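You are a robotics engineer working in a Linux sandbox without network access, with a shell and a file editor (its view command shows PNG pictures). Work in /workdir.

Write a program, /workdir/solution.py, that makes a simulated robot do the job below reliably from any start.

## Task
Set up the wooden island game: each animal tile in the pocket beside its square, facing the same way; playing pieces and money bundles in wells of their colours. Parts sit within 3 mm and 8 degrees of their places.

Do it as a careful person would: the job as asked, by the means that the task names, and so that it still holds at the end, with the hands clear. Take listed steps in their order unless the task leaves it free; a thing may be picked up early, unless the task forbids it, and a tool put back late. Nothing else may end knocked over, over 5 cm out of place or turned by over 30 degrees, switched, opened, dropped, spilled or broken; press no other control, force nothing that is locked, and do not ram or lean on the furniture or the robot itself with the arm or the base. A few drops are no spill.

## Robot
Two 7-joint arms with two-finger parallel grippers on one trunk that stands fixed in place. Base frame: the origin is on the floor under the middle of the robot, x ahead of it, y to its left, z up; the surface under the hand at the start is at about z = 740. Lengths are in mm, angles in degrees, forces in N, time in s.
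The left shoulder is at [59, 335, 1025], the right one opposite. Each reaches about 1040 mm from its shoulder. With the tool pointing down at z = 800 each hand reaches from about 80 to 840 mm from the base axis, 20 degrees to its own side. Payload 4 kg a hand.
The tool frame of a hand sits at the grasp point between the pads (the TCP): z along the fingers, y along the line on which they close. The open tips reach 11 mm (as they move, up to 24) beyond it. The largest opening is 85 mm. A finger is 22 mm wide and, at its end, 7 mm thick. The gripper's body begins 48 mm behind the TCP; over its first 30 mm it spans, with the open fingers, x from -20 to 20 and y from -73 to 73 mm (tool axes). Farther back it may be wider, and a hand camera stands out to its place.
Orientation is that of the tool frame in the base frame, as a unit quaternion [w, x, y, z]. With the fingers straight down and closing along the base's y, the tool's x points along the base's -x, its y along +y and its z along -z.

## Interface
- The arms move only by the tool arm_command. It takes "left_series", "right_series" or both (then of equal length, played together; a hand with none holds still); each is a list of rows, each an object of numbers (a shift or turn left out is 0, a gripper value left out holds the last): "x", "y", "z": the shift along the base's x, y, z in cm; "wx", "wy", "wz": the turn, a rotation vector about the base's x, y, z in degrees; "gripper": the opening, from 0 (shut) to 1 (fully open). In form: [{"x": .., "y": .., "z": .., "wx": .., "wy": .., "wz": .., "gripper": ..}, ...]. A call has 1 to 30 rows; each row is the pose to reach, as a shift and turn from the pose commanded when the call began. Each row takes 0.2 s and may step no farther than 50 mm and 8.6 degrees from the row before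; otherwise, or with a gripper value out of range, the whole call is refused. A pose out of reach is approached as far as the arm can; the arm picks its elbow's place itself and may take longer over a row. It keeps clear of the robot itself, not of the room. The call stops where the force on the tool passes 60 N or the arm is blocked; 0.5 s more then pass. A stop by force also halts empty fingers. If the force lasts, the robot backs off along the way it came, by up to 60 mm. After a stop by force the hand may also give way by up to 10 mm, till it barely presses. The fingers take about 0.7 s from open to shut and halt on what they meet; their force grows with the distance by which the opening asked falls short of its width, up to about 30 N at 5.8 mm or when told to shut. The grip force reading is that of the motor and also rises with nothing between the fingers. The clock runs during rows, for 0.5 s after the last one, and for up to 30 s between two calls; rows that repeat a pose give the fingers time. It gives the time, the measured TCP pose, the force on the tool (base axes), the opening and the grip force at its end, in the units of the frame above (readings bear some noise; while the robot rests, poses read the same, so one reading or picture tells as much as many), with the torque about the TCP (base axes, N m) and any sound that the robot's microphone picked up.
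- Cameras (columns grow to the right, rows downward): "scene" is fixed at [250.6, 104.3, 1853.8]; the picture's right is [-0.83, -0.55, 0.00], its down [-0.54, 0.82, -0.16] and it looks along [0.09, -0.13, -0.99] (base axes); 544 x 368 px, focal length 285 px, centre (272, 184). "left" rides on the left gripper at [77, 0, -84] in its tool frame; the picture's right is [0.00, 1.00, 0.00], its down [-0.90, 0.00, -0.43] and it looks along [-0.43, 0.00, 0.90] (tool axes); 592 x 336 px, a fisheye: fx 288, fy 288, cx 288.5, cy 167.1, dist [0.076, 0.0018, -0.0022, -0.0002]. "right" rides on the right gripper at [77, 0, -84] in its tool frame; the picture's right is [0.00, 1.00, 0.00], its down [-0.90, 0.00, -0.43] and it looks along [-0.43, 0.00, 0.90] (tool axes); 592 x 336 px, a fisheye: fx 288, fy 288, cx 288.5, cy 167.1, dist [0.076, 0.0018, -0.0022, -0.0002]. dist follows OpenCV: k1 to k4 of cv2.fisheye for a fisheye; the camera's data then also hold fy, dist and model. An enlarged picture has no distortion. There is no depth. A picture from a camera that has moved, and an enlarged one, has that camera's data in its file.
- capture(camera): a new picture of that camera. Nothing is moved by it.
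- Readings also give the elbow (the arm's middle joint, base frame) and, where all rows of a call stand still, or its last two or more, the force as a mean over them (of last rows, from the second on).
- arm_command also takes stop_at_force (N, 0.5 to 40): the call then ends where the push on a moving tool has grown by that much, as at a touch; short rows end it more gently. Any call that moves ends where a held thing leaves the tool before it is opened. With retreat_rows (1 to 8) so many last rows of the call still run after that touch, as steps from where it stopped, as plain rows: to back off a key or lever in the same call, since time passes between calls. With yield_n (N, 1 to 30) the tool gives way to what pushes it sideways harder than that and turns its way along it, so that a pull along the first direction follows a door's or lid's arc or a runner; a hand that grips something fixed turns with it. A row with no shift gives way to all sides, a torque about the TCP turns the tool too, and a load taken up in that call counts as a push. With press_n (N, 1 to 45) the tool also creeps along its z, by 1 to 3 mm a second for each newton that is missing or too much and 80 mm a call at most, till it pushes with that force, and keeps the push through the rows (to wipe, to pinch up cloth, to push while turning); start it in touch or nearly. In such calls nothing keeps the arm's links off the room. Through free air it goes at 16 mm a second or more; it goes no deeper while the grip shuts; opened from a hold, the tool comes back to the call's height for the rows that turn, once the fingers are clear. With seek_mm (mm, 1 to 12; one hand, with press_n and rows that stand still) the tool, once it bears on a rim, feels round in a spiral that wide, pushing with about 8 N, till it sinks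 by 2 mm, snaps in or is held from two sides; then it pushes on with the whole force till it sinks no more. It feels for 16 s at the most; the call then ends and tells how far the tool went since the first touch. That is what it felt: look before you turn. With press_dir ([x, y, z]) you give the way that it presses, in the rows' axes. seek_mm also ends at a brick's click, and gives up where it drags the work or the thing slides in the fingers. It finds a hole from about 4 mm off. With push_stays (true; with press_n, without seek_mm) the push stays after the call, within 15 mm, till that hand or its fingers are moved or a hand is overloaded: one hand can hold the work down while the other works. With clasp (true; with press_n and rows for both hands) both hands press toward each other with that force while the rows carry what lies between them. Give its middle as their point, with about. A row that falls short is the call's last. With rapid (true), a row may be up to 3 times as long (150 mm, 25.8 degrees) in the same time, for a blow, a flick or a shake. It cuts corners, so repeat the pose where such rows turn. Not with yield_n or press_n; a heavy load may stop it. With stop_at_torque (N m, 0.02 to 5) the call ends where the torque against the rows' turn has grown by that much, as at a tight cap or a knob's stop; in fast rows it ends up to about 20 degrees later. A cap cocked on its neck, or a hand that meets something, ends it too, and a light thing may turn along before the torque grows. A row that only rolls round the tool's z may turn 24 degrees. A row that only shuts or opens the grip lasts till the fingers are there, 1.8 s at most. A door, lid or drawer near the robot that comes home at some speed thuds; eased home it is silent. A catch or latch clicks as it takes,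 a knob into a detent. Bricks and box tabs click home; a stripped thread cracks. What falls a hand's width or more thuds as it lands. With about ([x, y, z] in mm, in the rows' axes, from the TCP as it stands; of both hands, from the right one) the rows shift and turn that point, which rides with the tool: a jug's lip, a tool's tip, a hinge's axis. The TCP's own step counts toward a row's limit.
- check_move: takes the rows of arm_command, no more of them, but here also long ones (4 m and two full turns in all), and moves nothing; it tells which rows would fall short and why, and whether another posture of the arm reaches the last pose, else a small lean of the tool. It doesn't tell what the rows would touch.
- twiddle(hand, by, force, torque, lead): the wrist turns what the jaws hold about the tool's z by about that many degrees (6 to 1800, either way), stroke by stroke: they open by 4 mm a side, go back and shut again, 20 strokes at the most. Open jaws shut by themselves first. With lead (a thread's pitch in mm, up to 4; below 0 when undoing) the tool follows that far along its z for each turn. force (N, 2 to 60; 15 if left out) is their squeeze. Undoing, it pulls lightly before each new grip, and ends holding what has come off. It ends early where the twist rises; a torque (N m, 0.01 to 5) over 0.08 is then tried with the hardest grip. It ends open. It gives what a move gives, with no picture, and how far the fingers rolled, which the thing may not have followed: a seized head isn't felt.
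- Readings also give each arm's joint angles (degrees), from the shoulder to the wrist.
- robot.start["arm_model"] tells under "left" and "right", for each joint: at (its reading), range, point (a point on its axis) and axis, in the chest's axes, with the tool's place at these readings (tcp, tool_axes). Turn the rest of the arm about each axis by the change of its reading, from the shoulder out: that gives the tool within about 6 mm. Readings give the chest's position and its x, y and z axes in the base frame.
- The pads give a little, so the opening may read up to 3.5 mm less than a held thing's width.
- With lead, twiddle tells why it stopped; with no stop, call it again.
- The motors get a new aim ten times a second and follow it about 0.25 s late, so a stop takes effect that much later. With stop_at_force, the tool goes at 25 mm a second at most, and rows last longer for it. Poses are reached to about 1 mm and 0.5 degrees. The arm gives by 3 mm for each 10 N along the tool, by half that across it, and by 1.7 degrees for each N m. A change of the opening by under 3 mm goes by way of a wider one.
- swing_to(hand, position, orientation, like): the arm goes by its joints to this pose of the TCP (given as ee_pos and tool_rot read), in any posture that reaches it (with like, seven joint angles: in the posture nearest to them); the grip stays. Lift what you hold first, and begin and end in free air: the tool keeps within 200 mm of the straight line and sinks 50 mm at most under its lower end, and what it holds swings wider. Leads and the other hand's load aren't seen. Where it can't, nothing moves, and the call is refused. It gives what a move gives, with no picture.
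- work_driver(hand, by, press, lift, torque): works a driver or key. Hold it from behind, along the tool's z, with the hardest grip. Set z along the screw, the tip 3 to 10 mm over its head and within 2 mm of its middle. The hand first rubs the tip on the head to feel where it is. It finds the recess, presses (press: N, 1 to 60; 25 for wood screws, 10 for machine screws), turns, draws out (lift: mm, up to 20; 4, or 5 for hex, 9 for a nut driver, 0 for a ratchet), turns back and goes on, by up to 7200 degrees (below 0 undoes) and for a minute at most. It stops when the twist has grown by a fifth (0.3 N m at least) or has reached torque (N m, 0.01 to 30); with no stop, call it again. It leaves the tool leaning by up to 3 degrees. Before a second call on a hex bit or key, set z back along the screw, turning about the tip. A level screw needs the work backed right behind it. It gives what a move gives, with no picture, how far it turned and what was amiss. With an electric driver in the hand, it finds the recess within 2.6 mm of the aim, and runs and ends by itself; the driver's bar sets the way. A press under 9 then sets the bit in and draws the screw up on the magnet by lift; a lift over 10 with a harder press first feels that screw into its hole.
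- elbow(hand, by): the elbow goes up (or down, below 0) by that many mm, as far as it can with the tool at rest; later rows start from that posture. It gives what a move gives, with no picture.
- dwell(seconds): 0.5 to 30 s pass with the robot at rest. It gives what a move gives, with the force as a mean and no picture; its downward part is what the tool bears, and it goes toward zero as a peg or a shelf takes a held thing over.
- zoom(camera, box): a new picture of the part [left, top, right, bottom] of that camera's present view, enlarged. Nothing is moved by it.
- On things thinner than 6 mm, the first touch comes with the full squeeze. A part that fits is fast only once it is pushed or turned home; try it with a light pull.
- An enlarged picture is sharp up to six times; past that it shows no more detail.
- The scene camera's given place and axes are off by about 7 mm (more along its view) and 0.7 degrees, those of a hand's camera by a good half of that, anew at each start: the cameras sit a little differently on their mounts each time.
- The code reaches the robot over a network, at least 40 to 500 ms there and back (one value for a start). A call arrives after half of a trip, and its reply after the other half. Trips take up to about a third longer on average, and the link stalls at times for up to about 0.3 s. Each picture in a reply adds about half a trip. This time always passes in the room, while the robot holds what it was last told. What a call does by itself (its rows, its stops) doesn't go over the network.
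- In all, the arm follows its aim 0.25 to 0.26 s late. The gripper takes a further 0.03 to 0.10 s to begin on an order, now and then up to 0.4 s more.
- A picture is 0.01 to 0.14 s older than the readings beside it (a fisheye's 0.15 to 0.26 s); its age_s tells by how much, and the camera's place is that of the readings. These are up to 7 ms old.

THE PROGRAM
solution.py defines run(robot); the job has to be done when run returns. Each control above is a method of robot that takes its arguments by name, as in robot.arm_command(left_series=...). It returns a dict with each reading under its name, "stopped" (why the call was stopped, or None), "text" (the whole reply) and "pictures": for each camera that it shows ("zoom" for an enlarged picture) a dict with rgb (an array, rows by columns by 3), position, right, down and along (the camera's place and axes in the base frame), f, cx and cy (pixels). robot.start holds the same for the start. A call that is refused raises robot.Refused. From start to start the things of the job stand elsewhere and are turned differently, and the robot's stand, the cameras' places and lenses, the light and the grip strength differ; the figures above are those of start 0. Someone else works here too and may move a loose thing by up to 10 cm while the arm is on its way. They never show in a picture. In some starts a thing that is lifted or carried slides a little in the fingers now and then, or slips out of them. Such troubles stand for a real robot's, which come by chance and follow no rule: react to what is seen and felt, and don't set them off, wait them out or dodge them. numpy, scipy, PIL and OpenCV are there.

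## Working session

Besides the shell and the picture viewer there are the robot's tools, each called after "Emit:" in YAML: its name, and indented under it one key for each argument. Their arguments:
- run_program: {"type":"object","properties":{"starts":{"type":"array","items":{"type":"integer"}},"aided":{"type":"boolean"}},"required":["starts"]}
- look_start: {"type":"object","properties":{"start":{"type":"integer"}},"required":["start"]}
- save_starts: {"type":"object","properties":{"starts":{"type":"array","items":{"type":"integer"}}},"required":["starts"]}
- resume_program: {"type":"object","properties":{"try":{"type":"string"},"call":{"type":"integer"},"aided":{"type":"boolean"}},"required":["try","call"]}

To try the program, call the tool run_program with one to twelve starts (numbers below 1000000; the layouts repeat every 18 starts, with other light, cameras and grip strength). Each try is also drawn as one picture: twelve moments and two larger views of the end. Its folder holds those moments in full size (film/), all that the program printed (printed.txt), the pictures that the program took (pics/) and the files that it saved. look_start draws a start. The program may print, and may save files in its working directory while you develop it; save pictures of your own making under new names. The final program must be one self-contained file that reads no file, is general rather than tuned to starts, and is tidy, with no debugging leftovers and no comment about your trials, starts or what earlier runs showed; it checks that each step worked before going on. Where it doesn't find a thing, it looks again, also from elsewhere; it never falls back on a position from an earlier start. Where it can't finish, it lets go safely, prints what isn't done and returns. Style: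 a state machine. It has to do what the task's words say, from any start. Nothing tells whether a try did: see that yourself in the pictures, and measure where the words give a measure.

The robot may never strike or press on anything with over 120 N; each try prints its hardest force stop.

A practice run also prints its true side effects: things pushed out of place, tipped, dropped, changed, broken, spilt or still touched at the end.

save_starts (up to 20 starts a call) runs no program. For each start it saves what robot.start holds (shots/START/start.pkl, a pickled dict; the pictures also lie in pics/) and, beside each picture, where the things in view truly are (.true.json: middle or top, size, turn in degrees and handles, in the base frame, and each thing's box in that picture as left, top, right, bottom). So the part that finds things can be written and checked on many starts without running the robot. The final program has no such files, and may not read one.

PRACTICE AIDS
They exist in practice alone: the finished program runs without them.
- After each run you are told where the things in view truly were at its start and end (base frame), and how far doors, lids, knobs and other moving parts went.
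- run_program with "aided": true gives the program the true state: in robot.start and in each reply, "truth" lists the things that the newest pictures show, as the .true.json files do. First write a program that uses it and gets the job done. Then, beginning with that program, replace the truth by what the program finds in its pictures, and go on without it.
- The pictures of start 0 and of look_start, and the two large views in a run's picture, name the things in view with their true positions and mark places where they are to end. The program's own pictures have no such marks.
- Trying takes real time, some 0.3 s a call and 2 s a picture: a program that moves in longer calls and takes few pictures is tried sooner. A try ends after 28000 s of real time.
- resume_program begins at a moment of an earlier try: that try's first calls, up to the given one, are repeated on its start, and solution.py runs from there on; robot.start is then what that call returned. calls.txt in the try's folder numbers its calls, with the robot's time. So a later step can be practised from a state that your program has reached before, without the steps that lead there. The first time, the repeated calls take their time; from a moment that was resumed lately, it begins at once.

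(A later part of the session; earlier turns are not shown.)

```bash
cd /workdir && cat src/c_find.py
```

```text
# ---------------------------------------------------------------------------------- finding things

def find_outlines(views, middle, area, size, dark_inside):
    """Level rectangles of this size at the height of middle, with how plainly each shows."""
    scale = 0.5
    log, seen = mosaic(views, middle, area, scale)
    rows, columns = np.int32(np.round(np.array(size[:2]) * scale / 2))
    centre = (np.array(log.shape[1::-1]) - 1) / 2
    found = []
    for yaw in range(-30, 31, 2):
        warp = cv2.getRotationMatrix2D(centre, -yaw, 1)
        turned, known = (cv2.warpAffine(image, warp, log.shape[1::-1]) for image in (log, np.float32(seen)))
        known = cv2.erode(known, np.ones((5, 5)))
        sides = []
        for (axis, half, window), way in itertools.product(((0, rows, (2 * columns - 16, 1)),
                                                            (1, columns, (1, 2 * rows - 16))), (-1, 1)):
            change = np.roll(turned, -way, axis) - np.roll(turned, way, axis)
            strength = change.mean(2) if dark_inside else np.linalg.norm(change, axis=2)
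            strength = cv2.dilate(np.clip(strength / 0.3, 0, 1), np.ones((2, 2))) * known
            sides.append(np.roll(cv2.blur(strength, window), -way * half, axis))
        scores = cv2.GaussianBlur(np.prod(np.array(sides) + 0.1, 0) ** 0.25 - 0.1, (0, 0), 0.8)
        for _ in range(3):
            _, score, _, peak = cv2.minMaxLoc(scores)
            y, x = (peak - centre - 0.5) / scale
            found.append((score, middle @ turn(z=yaw) @ shift(x, y)))
            cv2.circle(scores, peak, int(2 * columns), 0.0, -1)
    kept = []
    for score, pose in sorted(found, key=lambda item: -item[0]):
        if all(flat_distance(pose[:3, 3], other[:3, 3]) > size[1] for _, other in kept):
            kept.append((score, pose))
    return kept


def tints_within(views, middle, size):
    """The colours, without their brightness, that the views show within a level rectangle."""
    log, seen = mosaic(views, middle, size[:2], 0.1)
    return (log - log.mean(2, keepdims=True))[seen]


def whitened(log):
    """A coarse picture, taken relative to the brightest that lies near each pixel."""
    return log - cv2.GaussianBlur(cv2.dilate(log.mean(2), np.ones((7, 7))), (0, 0), 2)[..., None]


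def face_spots(view, faces, height):
    """Names and level poses at this height where the view looks like one of the faces, the likeliest first."""
    scale = 0.4
    corners = view.on_plane(box_corners((0, 0), view.clear.shape[::-1]), height)
    middle = shift(*view.aim_on(height))
    side = 16 * int(1 + scale * min(380.0, np.linalg.norm(corners - middle[:3, 3], axis=1).max()) / 8)
    size, centre = np.full(2, side / scale), np.full(2, (side - 1) / 2)
    area = cv2.GaussianBlur(whitened(view.patch(middle, size, (side, side))), (0, 0), 0.5)
    seen = cv2.erode(view.patch(middle, size, (side, side), view.clear), np.ones((7, 7))) > 0.99
    small = [cv2.resize(face, None, fx=scale, fy=scale, interpolation=cv2.INTER_AREA) for face in faces.values()]
    small = np.array([cv2.GaussianBlur(whitened(face), (0, 0), 0.8) for face in small])
    window = small.shape[2:0:-1]
    small = unit((small - small.mean((1, 2), keepdims=True)).reshape(len(small), -1)).reshape(small.shape)
    spectra = np.conj(fft.rfft2(small.transpose(3, 0, 1, 2), (side, side)))
    best, winners = np.zeros((side, side), np.float32), np.zeros((side, side, 2), int)
    for yaw in range(0, 360, 12):
        warp = cv2.getRotationMatrix2D(centre, -yaw, 1)
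        turned = cv2.warpAffine(area, warp, (side, side))
        mean, square = (cv2.blur(image, window, anchor=(0, 0)) for image in (turned, turned ** 2))
        scores = fft.irfft2(np.sum(spectra * fft.rfft2(turned.transpose(2, 0, 1))[:, None], 0))
        scores /= np.sqrt(((square - mean ** 2).sum(2) + 0.004) * np.prod(window))
        warp[:, 2] -= (np.array(window) - 1) / 2
        scores, index = (cv2.warpAffine(np.float32(image), warp, (side, side), flags=cv2.WARP_INVERSE_MAP)
                         for image in (scores.max(0), scores.argmax(0)))
        better = seen & (scores > best)
        best[better], winners[better, 0], winners[better, 1] = scores[better], index[better], yaw
    peaks = np.argwhere((best >= cv2.dilate(best, np.ones((11, 11)))) & (best > 0.66))
    return [(list(faces)[winners[row, column, 0]],
             middle @ level_pose(*([row, column] - centre) / scale, 0.0, winners[row, column, 1]))
            for row, column in sorted(peaks, key=lambda peak: -best[tuple(peak)])]


def face_seen(view, name, pose):
    """The picture on the face of a tile or bundle that has this pose."""
    return view.patch(pose @ shift(z=size_of(name)[2] / 2), FACE[kind_of(name)], FACE[kind_of(name)])


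def emblem(face, blur=0.8):
    """A face without its shading and at an even contrast, as a unit vector for comparing."""
    face = cv2.GaussianBlur(face, (0, 0), blur) - cv2.GaussianBlur(face, (0, 0), 2 * blur)
    power = cv2.GaussianBlur((face ** 2).sum(2), (0, 0), 3 * blur)
    return unit((face / np.sqrt(power + 0.3 * power.mean() + 1e-9)[..., None]).ravel())


def tint(face):
    """A face's colours without their brightness, as a unit vector for comparing."""
    face = cv2.GaussianBlur(face - face.mean(2, keepdims=True), (0, 0), 1.5)
    return unit((face - face.mean((0, 1))).ravel())


def match_face(view, name, face, pose, leeway, blurs):
    """The pose near by at which the view looks most like the face."""
    crop, gone, stiffness = view.around(pose, 70.0), np.zeros(6), 0.002 / np.array(leeway) ** 2
    grid = np.indices(face.shape[:2]).reshape(2, -1).T - (np.array(face.shape[:2]) - 1) / 2
    points = np.c_[grid, np.full(len(grid), size_of(name)[2] / 2)]
    motions = np.concatenate([np.broadcast_to(np.eye(3), (len(grid), 3, 3)),
                              np.radians(np.cross(np.eye(3), points[:, None]))], 1)
    for blur in blurs:
        goal = emblem(face, blur)
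        for _ in range(8):
            now, sight = emblem(face_seen(crop, name, pose), blur), points - apply(inverse(pose), view.eye)
            flow = motions[..., :2] - motions[..., 2:] * (sight[:, :2] / sight[:, 2:])[:, None]
            rise = np.stack(np.gradient((now + goal).reshape(face.shape) / 2, axis=(0, 1)), -1).reshape(-1, 3, 2)
            slopes = (rise @ flow.transpose(0, 2, 1)).reshape(-1, 6)
            step = np.linalg.solve(slopes.T @ slopes + np.diag(stiffness), slopes.T @ (goal - now) - stiffness * gone)
            pose, gone = pose @ twist(step), gone + step
            if np.abs(step).max() < 0.05 * blur:
                break
    return pose


def fit_face(view, name, face, guess, close=False):
    """The tile or bundle with this face near a rough or a close guess, or None; its support is its likeness."""
    leeway, blurs = ((5, 5, 5, 8, 8, 8), (1.3, 0.8)) if close else ((9, 9, 9, 15, 15, 15), (2.2, 1.3, 0.8))
    pose = match_face(view, name, face, guess, leeway, blurs)
    likeness = float(emblem(face_seen(view, name, pose)) @ emblem(face))
    fit = likeness > 0.62 and fit_edges(view, pose, FACE_EDGES[kind_of(name)], (4, 4, 4, 4, 4, 4), (1.2, 0.8, 0.5))
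    return replace(fit, support=likeness) if fit and fit.support > 0.6 and fit.seen > 0.5 else None


def find_faces(view, faces, height, decoys=()):
    """The face-up parts of one kind, by name, with their faces near this height; decoys are points to skip."""
    found, tried = {}, []
    for name, spot in face_spots(view, faces, height):
        if name in found and found[name].support > 0.85 or tried.count(name) > 2 or len(tried) > 16:
            continue
        if all(flat_distance(view.on_plane(view.project(decoy), height), spot[:3, 3]) > 12 for decoy in decoys):
            tried.append(name)
            fit = fit_face(view, name, faces[name], spot @ shift(z=-size_of(name)[2] / 2))
            if fit:
                seen = face_seen(view, name, fit.pose)
                fit.support, name = max((float(emblem(seen) @ emblem(face) + tint(seen) @ tint(face)) / 2, name)
                                        for name, face in faces.items())
                if fit.support > found.get(name, Fit(None, 0.7)).support:
                    found[name] = fit
    return found


def blobs(mask, scale, thin, areas):
    """Masks of the patches that are wider than thin (mm) and within the areas (square mm)."""
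    disc = cv2.getStructuringElement(cv2.MORPH_ELLIPSE, (int(thin * scale) | 1,) * 2)
    count, labels, stats, _ = cv2.connectedComponentsWithStats(cv2.morphologyEx(np.uint8(mask), cv2.MORPH_OPEN, disc))
    order = sorted(range(1, count), key=lambda index: -stats[index, 4])
    return [labels == index for index in order if areas[0] < stats[index, 4] / scale ** 2 < areas[1]][:4]


def has_ground(view, name, pose):
    """Whether a bundle at this pose shows the ground colour of the one with this name."""
    ground = rectangle((54, 26), step=4).moved(shift(-6, 0, SIZE["bundle"][2] / 2)).points
    colour = cv2.dilate(np.float32(has_paint(view.rgb, name, 0.25)), np.ones((3, 3)))
    return view.sample(colour, view.project(apply(pose, ground))).mean() > 0.6


def find_bundle(view, name, explained, floors, height):
    """The face-up bundle of this name, by colour and outline, or None.

    Explained masks what is known to be something else, and floors gives the levels near a point.
    """
    scale = view.scale_at(view.aim_on(height))
    disc = cv2.getStructuringElement(cv2.MORPH_ELLIPSE, (int(5 * scale) | 1,) * 2)
    mask = cv2.morphologyEx(np.uint8(view.painted(name) & ~explained), cv2.MORPH_CLOSE, disc)
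    colour = cv2.dilate(np.float32(has_paint(view.rgb, name, 0.25)), np.ones((3, 3)))
    edges, half, fits = FACE_EDGES["bundle"], SIZE["bundle"][2] / 2, []
    for blob, way in itertools.product(blobs(mask, scale, 10, (600, 6000)), (0, 180)):
        points = view.on_plane(np.argwhere(blob)[:, ::-1], height)
        yaw = bearing(np.linalg.eigh(np.cov(points[:, :2].T))[1][:, 1])
        guess = level_pose(*points.mean(0), yaw + way) @ shift(8, 0, -half)
        pose = search_pose(view, [guess], edges, (6, 3.5, 6, 7, 5, 7), colour)
        fit = fit_edges(view, pose, edges, (9, 9, 20, 12, 12, 12), (1.2, 0.8, 0.5))
        flats = [level_pose(*view.on_plane(view.project(apply(fit.pose, (0, 0, half))), floor + 2 * half),
                            bearing(fit.pose[:3, 0])) @ shift(z=-half) for floor in floors(fit.pose[:3, 3], 22)]
        level = max((fit_edges(view, flat, edges, (2, 2, 0.03, 0.02, 0.02, 2), (1.2, 0.8, 0.5)) for flat in flats
                     if np.abs(untwist(inverse(flat) @ fit.pose)).max() < 4), key=lambda fit: fit.support, default=fit)
        fit = level if level.support > fit.support - 0.1 else fit
        if fit.support > 0.72 and fit.seen > 0.6 and has_ground(view, name, fit.pose):
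            fits.append(fit)
    return max(fits, key=lambda fit: fit.support, default=None)


def piece_match(view, pose, evidence):
    """How well a piece's silhouette agrees with the evidence: 1 its colour, -1 not, 0 unknown."""
    solids = piece_solids(pose, view.eye)
    pixels = view.project(np.vstack(solids))
    low = np.int32(np.clip(pixels.min(0) - 1, 0, evidence.shape[::-1]))
    high = np.int32(np.clip(pixels.max(0) + 2, 0, evidence.shape[::-1]))
    if (high - low).min() < 3:
        return -1.0
    shape = np.zeros((high - low)[::-1], np.uint8)
    for solid in solids:
        cv2.fillConvexPoly(shape, cv2.convexHull(np.int32((view.project(solid) - low) * 16)), 1, shift=4)
    return float(np.sum(evidence[low[1]:high[1], low[0]:high[0]] * shape))


def colour_evidence(view, name, explained):
    """1 where a view has a piece's colour, -1 where not, and less in its blurred rim and its dark, glossy sides."""
    painted, value = view.painted(name), view.rgb.max(2)
    around = int(50 * view.scale_at(view.aim_on(TABLE_GUESS)))
    doubtful = (has_paint(view.rgb, name, 0.3) | (cv2.dilate(np.uint8(painted), np.ones((3, 3))) > 0)
                | (value < 0.55 * cv2.blur(value, (around, around))))
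    return np.float32(np.where(painted, 1.0 - 0.8 * explained, view.clear * (0.8 * doubtful - 1)))


def fit_piece(view, guesses, evidence, leeway, floor=0.0):
    """The piece near the best of the guesses, or None; its support also counts its colour."""
    guesses = sorted(guesses, key=lambda pose: -piece_match(view, pose, evidence))
    model, fits = functools.partial(piece_edges, floor=floor), []
    for guess in guesses[:4]:
        fit = fit_edges(view, guess, model, leeway, (2.5, 1.5, 0.8, 0.5))
        agreement = piece_match(view, fit.pose, evidence) / max(piece_match(view, fit.pose, np.abs(evidence)), 1.0)
        if fit.support > 0.45 and fit.seen > 0.2 and agreement > 0.45:
            fits.append(replace(fit, support=(fit.support + agreement) / 2))
        if fit.support > 0.8 or agreement < 0.2:
            break
    return max(fits, key=lambda fit: fit.support, default=None)


def fit_held_piece(view, pose):
    """The piece that was gripped at this pose, and may have slid down since; or None.

    Only its head and the rim of its foot show well between the fingers.
    """
    def ends(view, pose):
        edges = piece_edges(view, pose)
        return edges[(edges.points[:, 2] > NECK[1]) | (edges.points[:, 2] < FOOT[1] - 10)]

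    view = copy.copy(view)
    view.clear = np.ones_like(view.clear)
    fit = fit_edges(view, pose, ends, (0.2, 0.2, 0.03, 0.03, 0.03, 0), (1.4, 0.8), 0.6)
    if fit.support < 0.8:
        slid = [fit_edges(view, raised(pose, -slide), ends, (0.05, 0.05, 0.5, 0.03, 0.03, 0), (1.4, 0.8), 0.6)
                for slide in np.arange(2.5, 11.0, 1.5)]
        fit = max([fit] + slid, key=lambda fit: fit.support)
    return fit if fit.support > 0.65 else None


def find_piece(view, name, explained, floors, height):
    """The piece of this name, standing or lying, or None."""
    scale = view.scale_at(view.aim_on(height))
    disc = cv2.getStructuringElement(cv2.MORPH_ELLIPSE, (int(3 * scale) | 1,) * 2)
    mask = cv2.morphologyEx(np.uint8(view.painted(name) & ~explained), cv2.MORPH_CLOSE, disc)
    evidence, best, best_score = colour_evidence(view, name, explained), None, 0.55
    for blob in blobs(mask, scale, 5, (90, 1300)):
        pixel = np.argwhere(blob).mean(0)[::-1]
        for floor in floors(view.on_plane(pixel, height), 20):
            standing = [shift(*view.on_plane(pixel, floor + rise)[:2] + aside, floor + 20.5)
                        for rise in (12, 20, 28, 34) for aside in np.vstack([[0, 0], 3 * ring(6), 6 * ring(10)])]
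            lying = [level_pose(*view.on_plane(pixel, floor + 8.5), yaw) @ turn(y=90) @ shift(z=along)
                     for yaw in range(0, 360, 10) for along in (-12, -5, 2, 9)]
            for guesses, leeway in ((standing, (9, 9, 0.05, 0.05, 0.05, 0)), (lying, (0.5, 9, 9, 15, 2, 0))):
                fit = fit_piece(view, guesses, evidence, leeway)
                if fit and floor in floors(apply(fit.pose, (0, 0, FOOT[1] - 5)), 4):
                    score = fit.support * min(1.0, piece_match(view, fit.pose, np.float32(blob)) / blob.sum()) ** 2
                    if score > best_score:
                        best, best_score = fit, score
    return best
```

```bash
cd /workdir && cat src/d_arm.py src/e_plan.py
```

```text
# ---------------------------------------------------------------------------------- the arms

SHOULDER, UPPER_ARM, FOREARM, HAND = (59.0, 335.0, 0.0), 420.8, 314.4, 309.5
CAMERA_AT, CAMERA_PITCH = (77.0, 0.0, -84.0), 25.5
FULL_GAP = 85.0
SQUEEZE = 9.0  # how much less than a part's width the fingers are told to open
LET_GO = 3.0  # how far each finger opens to let a part go


def hand_pose(heading, pitch=0.0):
    """Fingers down, the camera on the side of the heading; pitch leans the fingers toward that side."""
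    return turn(z=heading) @ turn(y=-pitch) @ turn(x=180)


def heading_of(pose):
    return bearing(pose[:3, 1]) + 90.0


def between(start, end, share, spin=None):
    """The pose on the straight way; spin is the turn about the vertical, else the shortest is taken."""
    spin = wrap(heading_of(end) - heading_of(start)) if spin is None else spin
    rest = untwist(inverse(start) @ turn(z=-spin) @ end)[3:]
    pose = turn(z=share * spin) @ start @ turn(*share * rest)
    pose[:3, 3] = start[:3, 3] + share * (end[:3, 3] - start[:3, 3])
    return pose


def steps(start, end, length=45.0, spin=None):
    """The straight way as poses that are near enough to each other for rows."""
    turning = sum(np.linalg.norm(untwist(inverse(between(start, end, share, spin))
                                         @ between(start, end, share + 0.25, spin))[3:]) for share in (0, 0.25, 0.5, 0.75))
    count = int(max(np.linalg.norm(end[:3, 3] - start[:3, 3]) / length, turning / 8.0)) + 1
    return [between(start, end, (index + 1) / count, spin) for index in range(count)]


class Arm:
    """One arm with its gripper and camera."""

    def __init__(self, robot, side):
        self.robot, self.side = robot, side
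        self.mirror = np.array([1.0, 1.0 if side == "right" else -1.0, 1.0])
        self.shoulder = robot.start["chest position"] + SHOULDER * self.mirror * [1, -1, 1]
        self.lens = robot.start["pictures"][side]
        self.errors = Errors(np.eye(4), np.eye(4), np.ones(3))
        self.read(robot.start)
        self.aim = self.pose

    def read(self, reply):
        value = lambda name: np.array(reply[f"{self.side}_{name}"], float)
        pose = shift(*value("ee_pos"))
        pose[:3, :3] = Rotation.from_quat(np.roll(value("tool_rot"), -1)).as_matrix()
        self.pose = self.errors.base @ pose
        self.gap, self.force, self.joints = float(value("finger_gap")), value("force"), value("joint angles")
        self.stopped, self.text = reply["stopped"], reply["text"]

    def allow_for(self, errors):
        self.errors, self.pose, self.aim = errors, errors.base @ self.pose, errors.base @ self.aim

    def as_read(self, pose):
        """The pose as the robot would read it."""
        return inverse(self.errors.base) @ pose

    def posture(self, pose):
        """Elbow-up joint angles for a pose and how awkward they are; out of reach, that is infinite."""
        axes = self.mirror[:, None] * pose[:3, :3] * self.mirror
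        wrist = self.mirror * (pose[:3, 3] - HAND * pose[:3, 2] - self.shoulder)
        span = np.linalg.norm(wrist)
        if not 262 < span < 724:
            return None, np.inf
        ahead = wrist / span
        side = unit(np.array([-ahead[1], ahead[0], 0.0]))
        swivel = np.radians(np.arange(-24.0, 37.0, 6.0))[:, None]
        lean = np.arccos((UPPER_ARM ** 2 + span ** 2 - FOREARM ** 2) / (2 * UPPER_ARM * span))
        out = np.cos(swivel) * np.cross(ahead, side) - np.sin(swivel) * side
        upper = np.cos(lean) * ahead + np.sin(lean) * out
        fore = (wrist - UPPER_ARM * upper) / FOREARM
        hinge = np.cos(swivel) * side + np.sin(swivel) * np.cross(ahead, side)
        dot = lambda a, b: np.sum(a * b, -1)
        angle = lambda a, b, axis: np.degrees(np.arctan2(dot(np.cross(a, b), axis), dot(a, b)))
        first, last = unit(np.cross(UP, upper)), unit(np.cross(fore, axes[:, 2]))
        first, last = (axis * np.where(dot(axis, hinge) < 0, -1, 1)[:, None] for axis in (first, last))
        joints = np.column_stack([angle([0, 1, 0], first, UP), angle(UP, upper, first), angle(hinge, first, upper),
                                  angle(upper, fore, hinge), angle(last, hinge, fore), angle(fore, axes[:, 2], last),
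                                  angle(-axes[:, 1], last, axes[:, 2])])
        over = lambda values, easy: np.maximum(values - easy, 0.0)
        strain = (over(np.abs(joints[:, 2] + 20), 2) / 70 + over(np.abs(joints[:, 6]), 110) / 20
                  + over(np.abs(joints[:, 5]), 100) / 6 + over(-np.abs(joints[:, 5]), -20) / 8
                  + over(np.abs(joints[:, 4]), 50) / 20 + over(span, 690) / 15 + over(-span, -300) / 20)
        strain[(np.abs(joints) > [120, 120, 100, 143, 100, 112, 160]).any(1)] = np.inf
        return joints[np.argmin(strain)], float(strain.min())

    def spin(self, start, end):
        """The turn about the vertical from pose to pose that keeps the wrist within its range."""
        short = wrap(heading_of(end) - heading_of(start))
        for spin in (short, short - 360 * np.sign(short)):
            rolls = [self.posture(between(start, end, share, spin))[0] for share in np.linspace(0, 1, 7)]
            if all(joints is not None for joints in rolls) and np.abs(np.diff([joints[6] for joints in rolls])).max() < 150:
                return spin
        return None

    def rows(self, poses, gap=None):
        rows, start, turned = [], self.as_read(self.aim), np.zeros(3)
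        for pose in map(self.as_read, poses):
            short = untwist(pose @ inverse(start))[3:]
            turned = min(short, short - 360 * unit(short), key=lambda vector: np.linalg.norm(vector - turned))
            values = np.r_[(pose[:3, 3] - start[:3, 3]) / 10, turned]
            rows.append(dict(zip(("x", "y", "z", "wx", "wy", "wz"), values.round(4).tolist())))
            if gap is not None:
                rows[-1]["gripper"] = float(np.clip(gap / FULL_GAP, 0, 1))
        return {f"{self.side}_series": rows}

    def follow(self, poses, gap=None, **options):
        """Go through the poses; tells whether that was done without a stop."""
        for first in range(0, len(poses), 30):
            chunk = poses[first:first + 30]
            try:
                self.read(self.robot.arm_command(**self.rows(chunk, gap), **options))
            except self.robot.Refused:
                return False
            arrived = not self.stopped and np.abs(untwist(inverse(chunk[-1]) @ self.pose)).max() < 8
            self.aim = chunk[-1] if arrived else self.pose
            if not arrived:
                return False
        return True

    def can_follow(self, poses):
        return "fall short" not in self.robot.check_move(**self.rows(poses[::-1][::len(poses) // 30 + 1][::-1]))["text"]

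    def allowing(self, pose):
        """The aim for a pose near by, allowing for how far the tool now stands off its aim."""
        return shift(*(self.aim[:3, 3] - self.pose[:3, 3])) @ pose

    def set_gap(self, gap):
        self.follow([self.aim], gap)

    def move(self, pose, gap=None, length=45.0, rest=0, **options):
        return self.follow(steps(self.aim, pose, length) + [pose] * rest, gap, **options)

    def swing(self, pose, keep_posture=False):
        """Go to a pose by the joints, through free air; tells whether it got there."""
        joints, strain = (self.joints, 0.0) if keep_posture else self.posture(pose)
        if strain == np.inf:
            return False
        goal = self.as_read(pose)
        try:
            self.read(self.robot.swing_to(hand=self.side, position=goal[:3, 3].tolist(), like=joints.tolist(),
                                          orientation=np.roll(Rotation.from_matrix(goal[:3, :3]).as_quat(), 1).tolist()))
        except self.robot.Refused:
            return False
        arrived = not self.stopped and np.abs(untwist(inverse(pose) @ self.pose)).max() < 5
        self.aim = pose if arrived else self.pose
        return arrived

    def above(self, pose, z):
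        """The pose raised to at least z, and drawn in as far as the arm's reach needs."""
        pose = raised(pose, max(0.0, z - pose[2, 3]))
        wrist = pose[:3, 3] - HAND * pose[:3, 2] - self.shoulder
        excess = np.hypot(*wrist[:2]) - np.sqrt(max(712 ** 2 - wrist[2] ** 2, 0.0))
        return shift(*-max(excess, 0.0) * unit(wrist[:2])) @ pose

    def hovers_over(self, tool):
        """Whether the hand can go straight down to this pose."""
        return (flat_distance(tool[:3, 3], self.aim[:3, 3]) < 45 and self.aim[2, 3] - tool[2, 3] < 130
                and angle_between(tool[:3, 0], self.aim[:3, 0]) < 35)

    def viewpoints(self, point, distance, headings, pitches):
        """The reachable poses that aim the camera at a point, in the order of the choices given."""
        poses = [shift(*point) @ hand_pose(heading, pitch) @ turn(y=-CAMERA_PITCH) @ shift(z=-distance)
                 @ turn(y=CAMERA_PITCH) @ inverse(shift(*CAMERA_AT)) for pitch in pitches for heading in headings]
        costs = [self.posture(pose)[1] + 0.25 * rank for rank, pose in enumerate(poses)]
        return [poses[index] for index in np.argsort(costs) if costs[index] < np.inf]

    def look(self, point=None, radius=0.0):
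        """A picture of what lies within radius of a point, or of the whole table below."""
        self.read(self.robot.dwell(seconds=0.5))
        box = np.array([120.0, 0.0, 456.0, 220.0])
        if point is not None:
            x, y, z = apply(inverse(self.pose @ shift(*CAMERA_AT) @ turn(y=-CAMERA_PITCH)), point)
            middle = [self.lens["cx"], self.lens["cy"]] + self.lens["f"] * np.arctan2([y, -x], z)
            half = np.clip(self.lens["f"] * np.arctan2(radius, np.hypot(x, z)), 50, 168)
            middle = np.clip(middle, half, np.array(self.lens["rgb"].shape[1::-1]) - half)
            box = np.r_[middle - half, middle + half]
        picture = self.robot.zoom(camera=self.side, box=np.int32(box.round()).tolist())["pictures"]["zoom"]
        return View(picture, self.as_read(self.pose), self.gap, self.errors)


# ---------------------------------------------------------------------------------- the table

class Relief:
    """A height map of the table top, in cells of 1 mm."""
    ORIGIN, SHAPE = np.array([-200, -900]), (1400, 1800)

    def __init__(self, heights):
        self.heights = heights

    def cells(self, points):
        cells = np.int32(np.round(np.asarray(points)[..., :2] - self.ORIGIN))
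        return np.clip(cells, 0, np.array(self.SHAPE) - 1)

    def add(self, points, top=None):
        """Enter the outline of these points, as high as the highest of them or as top."""
        cells = self.cells(points)
        low, high = cells.min(0), cells.max(0) + 1
        mask = cv2.fillConvexPoly(np.zeros(high - low, np.uint8), cv2.convexHull((cells - low)[:, ::-1]), 1) > 0
        window = self.heights[low[0]:high[0], low[1]:high[1]]
        window[mask] = np.maximum(window[mask], points[:, 2].max()) if top is None else top

    def under(self, points):
        cells = self.cells(points)
        return self.heights[cells[..., 0], cells[..., 1]]

    def widened(self, by):
        return Relief(cv2.dilate(self.heights, cv2.getStructuringElement(cv2.MORPH_ELLIPSE, (2 * by + 1,) * 2)))

    def clearance(self, pose, points):
        points = apply(pose, points)
        return float((points[:, 2] - self.under(points)).min())


def slab(pose, size, margin=0.0):
    """The corners of a box that has this pose at the middle of its top."""
    half = np.array(size[:2]) / 2 + margin
    return apply(pose, box_corners((*-half, -size[2]), (*half, 0.0)))


class Table:
    """What is known about the board, the trays, the bins and the parts."""

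    def __init__(self, board, views):
        self.board, self.level = board, board[2, 3] - BOARD[2]
        self.faces, self.face_merits = read_squares(views, board), {}
        self.print = np.exp(mosaic(views, board, BOARD[:2], 1.0)[0]) - 6
        self.parts, self.trays, self.bins = {}, [], []
        self.ground = self.map_ground()
        self.add_containers(views)

    def add_containers(self, views):
        """Find the trays and the bins. Neither overlaps anything, and a bin has not the table's colour."""
        x, y = self.board[:2, 3]
        bare = np.median(tints_within(views, shift(x + BOARD[0], y, self.level), BOARD), 0)
        for found, size, outline, dark in ((self.trays, TRAY, np.subtract(TRAY, 8), True), (self.bins, BIN, BIN, False)):
            inside = box_surface(*slab(shift(), size, -25)[[0, -1]], 20.0)
            for score, pose in find_outlines(views, shift(x + 100, y, self.level + size[2]), (860, 1500), outline, dark):
                if (score > (0.6 if dark else 0.75) and self.ground.under(apply(pose, inside)).max() < self.level + 1
                        and (dark or np.mean(np.linalg.norm(tints_within(views, pose, size) - bare, axis=1) < 0.15) < 0.3)):
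                    found.append(pose)
                    self.ground = self.map_ground()

    def map_ground(self):
        ground = Relief(np.full(Relief.SHAPE, self.level, np.float32))
        ground.add(slab(self.board, BOARD))
        for name in names_of("tile") + names_of("bundle"):
            ground.add(apply(self.seat(name), corners_of(name, -1.0)), self.board[2, 3] - RECESS)
        for pose in self.trays:
            ground.add(slab(pose, TRAY))
        for pose in self.bins:
            ground.add(slab(pose, BIN, 3))
            ground.add(slab(raised(pose, HEAP), BIN, -25))
        return ground

    def seat(self, name):
        return self.board @ seat_on_board(name)

    def on_board(self, pose, margin=0.0):
        return bool((np.abs(apply(inverse(self.board), pose[:3, 3])[:2]) < np.array(BOARD[:2]) / 2 + margin).all())

    def sight_board(self, view, hidden=(), afar=False):
        """The board's fit in this view, or None. The board is noted there, with what lies on it."""
        view, guess = view.without(self.solids() + list(hidden)), self.board
        if afar:
            guess = spot_board([view], guess, (800, 800), range(-45, 46, 3))[1]
        fit = fit_board(view, guess)
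        if fit:
            board = level_pose(*fit.pose[:2, 3], self.board[2, 3], bearing(fit.pose[:3, 0]))
            self.parts.update({name: board @ inverse(self.board) @ pose
                               for name, pose in self.parts.items() if self.on_board(pose)})
            self.board = board
            self.ground = self.map_ground()
        return fit

    def floors(self, point, reach):
        """The levels that a part can rest on within reach of a point."""
        levels = self.ground.under(point[:2] + np.vstack([[0, 0], reach * ring(12)]))
        return sorted({float(level) for level in levels if level < self.level + BIN[2] / 2})

    def relief(self, but=None):
        """The height map with all known parts but one."""
        relief = Relief(self.ground.heights.copy())
        for name, pose in self.parts.items():
< truncated lines 290-292 >
....add(solid)
            elif name != but:
                for cell in itertools.product((-1, 0, 1), repeat=2):
                    relief.add(apply(pose, corners_of(name) * [1 / 3, 1 / 3, 1] + size_of(name) / 3 * [*cell, 0]))
        return relief

    def solids(self):
        return [solid for name, pose in self.parts.items() for solid in solids_of(name, pose, 1.0)]

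    def explained(self, view, name, others):
        """The mask of what may have this part's colour and is known to be something else."""
        plane = np.array([[0, 1, (1 - BOARD[0]) / 2], [1, 0, (1 - BOARD[1]) / 2], [0, 0, 0], [0, 0, 1]])
        camera = np.array([[view.f, 0, view.centre[0], 0], [0, view.f, view.centre[1], 0], [0, 0, 1, 0]])
        printed = cv2.dilate(np.uint8(has_paint(self.print, name, 0.2)), np.ones((5, 5)))
        mask = cv2.warpPerspective(printed, camera @ inverse(view.pose) @ self.board @ plane, view.clear.shape[::-1])
        for pose in self.bins:
            view.paint(mask, slab(pose, BIN, 2), 1)
        for other, pose in others.items():
            if other != name and kind_of(other) != "piece":
                view.paint(mask, apply(pose, corners_of(other, 1.0)), 1)
        return mask > 0

    def evidence(self, view, name):
        return colour_evidence(view, name, self.explained(view, name, {}))

    def find(self, view, wanted=None):
        """The fits of the parts that this view shows; the wanted one is looked for harder."""
        height = min(float(self.ground.under(view.aim_on(self.level))) / 2 + self.level / 2 + 17, self.level + 25)
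        tiles = {name: face for name, face in self.faces.items() if kind_of(name) == "tile"}
        squares = [(self.board @ square_on_board(name))[:3, 3] for name in tiles]
        found = find_faces(view, tiles, height, squares)
        for name in names_of("bundle") + names_of("piece"):
            others = {other: pose for other, pose in self.parts.items() if self.on_board(pose)}
            explained = self.explained(view, name, others | {other: fit.pose for other, fit in found.items()})
            if kind_of(name) == "piece":
                fit = find_piece(view, name, explained, self.floors, height)
            else:
                fit = find_bundle(view, name, explained, self.floors, height + 3)
                fit = fit and self.learn_face(view, name, fit)
            if fit:
                found[name] = fit
        for more in (4, 18) if wanted in self.faces else ():
            if wanted not in found:
                faces = tiles if wanted in tiles else {wanted: self.faces[wanted]}
                fit = find_faces(view, faces, height + more, squares).get(wanted)
                if fit and (wanted in tiles or has_ground(view, wanted, fit.pose)):
                    found[wanted] = fit
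        return found

    def learn_face(self, view, name, fit):
        """Keep the clearest picture of a bundle's whole face; a poorer fit is checked against that."""
        if name in self.faces and fit.support < 0.95:
            fit = fit_face(view, name, self.faces[name], fit.pose)
        elif view.shows(apply(fit.pose, FACE_EDGES["bundle"].points)) > 0.999:
            merit = fit.support ** 4 * view.scale_at(fit.pose[:3, 3])
            if merit > self.face_merits.get(name, 0.0):
                self.faces[name], self.face_merits[name] = face_seen(view, name, fit.pose), merit
        return fit

    def track(self, view, name, guess):
        """The fit of a part that is thought to be near a pose, or None."""
        if kind_of(name) == "piece":
            guesses = [guess @ shift(x, y) for x, y in np.vstack([[0, 0], 2 * ring(6)])]
            return fit_piece(view, guesses, self.evidence(view, name), (1, 1, 0.1, 0.1, 0.1, 0))
        starts = [guess, raised(guess, -6)] + [guess @ shift(x, y) for x, y in 4 * ring(6)]
        return next(filter(None, (fit_face(view, name, self.faces[name], start, close=True) for start in starts)), None)

    def track_held(self, view, name, guess):
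        """The fit of the part in the fingers, or None."""
        if kind_of(name) == "piece":
            return fit_held_piece(view, guess)
        return (self.track(view, name, guess)
                or find_faces(view, {name: self.faces[name]}, guess[2, 3] + size_of(name)[2] / 2).get(name))

    def seated(self, view, name):
        """Whether this view shows the part down in its recess."""
        board = self.sight_board(view, solids_of(name, self.seat(name), 3.0))
        if not board:
            return False
        seat = board.pose @ seat_on_board(name)
        if kind_of(name) == "piece":
            fit = fit_piece(view, [seat], self.evidence(view, name), (3, 3, 0.05, 0.05, 0.05, 0), self.board[2, 3] + 1)
        else:
            fit = name in self.faces and fit_face(view, name, self.faces[name], seat, close=True)
        if not fit:
            return False
        errors = apply(inverse(seat) @ fit.pose, corners_of(name)) - corners_of(name)
        return bool(np.linalg.norm(errors.mean(0)[:2]) < 1.8 and np.abs(errors).max() < 2.5)


# ---------------------------------------------------------------------------------- planning

@dataclass
class Grip:
    """The tool's pose in a part's frame, the part's width between the pads, and a cost."""
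    tool: np.ndarray
    width: float
    cost: float


@dataclass
class Move:
    """One part's way from where it lies to a goal: its seat, or a spot to be gripped anew."""
    arm: Arm
    grip: Grip
    gap: float
    cost: float
    goal: np.ndarray = None
    final: bool = True


def grip_at(size, heading, pitch, corner, low, cost):
    """The grip on a box whose lowest fingertip corner is at corner along the heading, low over its base."""
    width = size[0 if heading % 180 else 1]
    tool = (turn(z=heading) @ shift(corner, 0, low - size[2] / 2) @ hand_pose(0, pitch)
            @ shift(11 if pitch >= 0 else -11, 0, -tip_reach(width - 1)))
    return Grip(tool, width, cost)


def is_lying(name, pose):
    return kind_of(name) == "piece" and abs(pose[2, 2]) < 0.7


def grips_on(name, pose):
    """The ways to hold a part that has this pose, such that it can be set down upright."""
    size = size_of(name)
    if is_lying(name, pose):
        return [grip_at(size, bearing(-pose[2, :2]), pitch, corner, 1.5, cost)
                for pitch, corner, cost in ((65, -1.8, 0.0), (50, -3.5, 1.5))]
    piece, grips = kind_of(name) == "piece", []
    for heading, (pitch, corner, cost) in itertools.product(
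            range(0, 360, 30 if piece else 90),
            ((0, -11, 0), (15, -7, 0.8), (-15, 7, 1.6), (30, -3, 2.2), (-30, 3, 4.0), (45, 0, 5.0))):
        room = 0.0 if piece else size[1 if heading % 180 else 0] / 2 - 11
        for slide, low in itertools.product({0.0, -room, room}, (4.3, 6.5) if piece else (4.5, 7.5)):
            grips.append(grip_at(size, heading, pitch, corner + slide, low, cost + abs(slide) / 9 + 2.5 * (low > 5)))
    return grips


def grips_on_lying(pose):
    """The ways to hold a lying piece from above, across its foot or from end to end."""
    level = turn(z=bearing(pose[2, :2]) + 180) @ turn(y=-90)
    grips = [grip_at(SIZE["piece"][::-1], heading, pitch, corner - 10 * np.cos(np.radians(heading)), low,
                     cost + 2.5 * (low > 5))
             for heading in (0, 90, 180, 270) for low in (2.5, 5.5)
             for pitch, corner, cost in ((0, -11, 0), (15, -7, 0.8), (-15, 7, 1.6), (30, -3, 2.2))]
    return [replace(grip, tool=level @ grip.tool) for grip in grips]


def approach_of(tool):
    """The most upward way along which the open fingers clear what lies between them."""
    return unit(UP - tool[2, 1] * tool[:3, 1])


class Planner:
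    """Chooses the arm, the grip and, if need be, a spot on the way for one part."""

    def __init__(self, table, arms, name, doubts):
        self.table, self.arms, self.name, self.doubts = table, arms, name, doubts
        self.relief = table.relief(but=name)
        self.tight, self.roomy = self.relief.widened(1), self.relief.widened(5)

    def room_cost(self, tool, width, gap):
        """The cost of the hand's nearness to things at this pose and on the way in."""
        points = hand_points(round(gap))
        way_in = [shift(*back * approach_of(tool)) @ tool for back in (0, 12, 30)]
        if (self.tight.clearance(tool, hand_points(round(width))) < 0.1
                or min(self.tight.clearance(pose, points) for pose in way_in) < 0.1):
            return np.inf
        return 1.5 * (self.roomy.clearance(tool, points) < 0.1)

    def picks(self, pose, limit=np.inf, grips=None):
        """The possible ways to take the part from a pose, the cheapest first."""
        moves = []
        for grip in grips or grips_on(self.name, pose):
            if grip.cost > limit:
                continue
            tool = pose @ grip.tool
            gaps = [min(grip.width + 2 * margin, FULL_GAP) for margin in (6.5, 3.5)]
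            cost, gap = min((self.room_cost(tool, grip.width, gap) + 0.7 * rank, gap) for rank, gap in enumerate(gaps))
            for arm in self.arms if cost < np.inf else ():
                doubt = sum(weight for other, failed, weight in self.doubts
                            if other is arm and angle_between(failed[:3, 0], tool[:3, 0]) < 10)
                reach = flat_distance(arm.shoulder, tool[:3, 3]) / 500 + 0.8 * (not arm.hovers_over(tool))
                moves.append(Move(arm, grip, gap, grip.cost + cost + doubt + reach + arm.posture(tool)[1]))
        return sorted((move for move in moves if move.cost < np.inf), key=lambda move: move.cost)

    def put(self, pick, pose, goal):
        """The pick completed to a move that ends at the goal, or None."""
        start, options = pose @ pick.grip.tool, []
        if self.relief.clearance(goal, box_surface(*corners_of(self.name, -1.0)[[0, -1]], 6.0)) < -RECESS - 1:
            return None
        for yaw in range(0, 360, 30) if kind_of(self.name) == "piece" and goal[2, 2] > 0.9 else (0,):
            end = goal @ turn(z=yaw) @ pick.grip.tool
            cost = self.room_cost(end, pick.grip.width, pick.grip.width + 2 * LET_GO)
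            if cost < np.inf:
                cost += pick.arm.posture(end)[1] + abs(wrap(heading_of(end) - heading_of(start))) / 300
                options.append((cost, yaw, end))
        for cost, yaw, end in sorted(option for option in options if option[0] < np.inf):
            if pick.arm.spin(raised(start, 40), raised(end, 40)) is not None:
                return replace(pick, cost=pick.cost + cost, goal=goal @ turn(z=yaw))
        return None

    def direct(self, pose, limit=np.inf):
        """The cheapest move from a pose into the seat, or None."""
        best = None
        for pick in () if is_lying(self.name, pose) else self.picks(pose, limit):
            if pick.cost > (best.cost if best else limit):
                break
            move = self.put(pick, pose, self.table.seat(self.name))
            if move and move.cost < (best.cost if best else limit):
                best = move
        return best

    def spots(self):
        """Free, level places between the board, trays and bins; the middle ones first."""
        table = self.table
        rim = [slab(table.board, BOARD)] + [slab(pose, TRAY) for pose in table.trays] + [slab(pose, BIN) for pose in table.bins]
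        outline = cv2.convexHull(np.float32(np.vstack(rim)[:, :2]))
        around = np.vstack([radius * ring(24) for radius in np.arange(4, size_of(self.name)[0] / 2 + 26, 7)])
        spots = []
        for spot in itertools.product(range(260, 800, 25), range(-500, 501, 25)):
            heights = self.relief.under(spot + around)
            if np.ptp(heights) < 1 and heights[0] < table.level + TRAY[2] + 1 and cv2.pointPolygonTest(outline, spot, True) > 30:
                spots.append(shift(*spot, heights[0] + size_of(self.name)[2] / 2))
        spots.sort(key=lambda spot: flat_distance(spot[:3, 3], (420, 0)))
        return [spot for index, spot in enumerate(spots)
                if all(flat_distance(spot[:3, 3], other[:3, 3]) > 30 for other in spots[:index])][:40]

    def relay(self, pose, limit):
        """The cheapest move to a spot from which the part can go into its seat, or None."""
        picks, options = self.picks(pose), []
        yaws = (0,) if kind_of(self.name) == "piece" else range(0, 360, 90)
        for spot, yaw in itertools.product(self.spots(), yaws):
            goal = spot @ turn(z=yaw)
            first = next(filter(None, (self.put(pick, pose, goal) for pick in picks[:8] if pick.cost < limit)), None)
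            second = first and self.direct(goal, min(limit - first.cost, 7.0))
            if second:
                limit = first.cost + second.cost
                options.append(replace(first, cost=limit, final=False))
                if len(options) > 2 or limit < picks[0].cost + 2.5:
                    break
        return options[-1] if options else None

    def shunt(self, pose):
        """The move that takes a lying piece, as it lies, to a spot where it can be stood up; or None."""
        picks = self.picks(pose, grips=grips_on_lying(pose))[:6]
        for spot, yaw in itertools.product(self.spots()[:12], (0, 45, -45, 90, -90, 135, -135, 180)):
            goal = (raised(spot, FOOT[0] - size_of(self.name)[2] / 2) @ turn(z=bearing(pose[:3, 2]) + yaw)
                    @ turn(y=90) @ turn(z=-bearing(-pose[2, :2])))
            first = next(filter(None, (self.put(pick, pose, goal) for pick in picks)), None)
            second = first and next(filter(None, (self.put(pick, goal, spot) for pick in self.picks(goal))), None)
            if second and second.cost < 5:
                return replace(first, final=False)
        return None

    def aside(self, move, pose):
        """The move that takes a held part from this pose to the nearest free spot, or None."""
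        spots = sorted(self.spots(), key=lambda spot: flat_distance(spot[:3, 3], pose[:3, 3]))
        yaw = 0.0 if kind_of(self.name) == "piece" else bearing(pose[:3, 0])
        found = next(filter(None, (self.put(move, pose, spot @ turn(z=yaw)) for spot in spots)), None)
        return found and replace(found, final=False)

    def plan(self):
        pose = self.table.parts[self.name]
        move = self.direct(pose)
        if move and move.cost < 7:
            return move
        move = self.relay(pose, move.cost - 3 if move else np.inf) or move
        return move or (self.shunt(pose) if is_lying(self.name, pose) else None)


def next_probe(misses):
    """How far a recess most likely lies from where it is seen, after misses at these offsets."""
    grid = 0.25 * (np.indices((25, 25)).reshape(2, -1).T - 12)
    near = lambda spot: np.linalg.norm(grid - spot, axis=1) < 0.7
    belief = np.exp(-np.linalg.norm(grid, axis=1) / 0.6)
    for miss in misses:
        belief[near(miss)] *= 0.2
    return max(grid, key=lambda spot: belief[near(spot)].sum())
```

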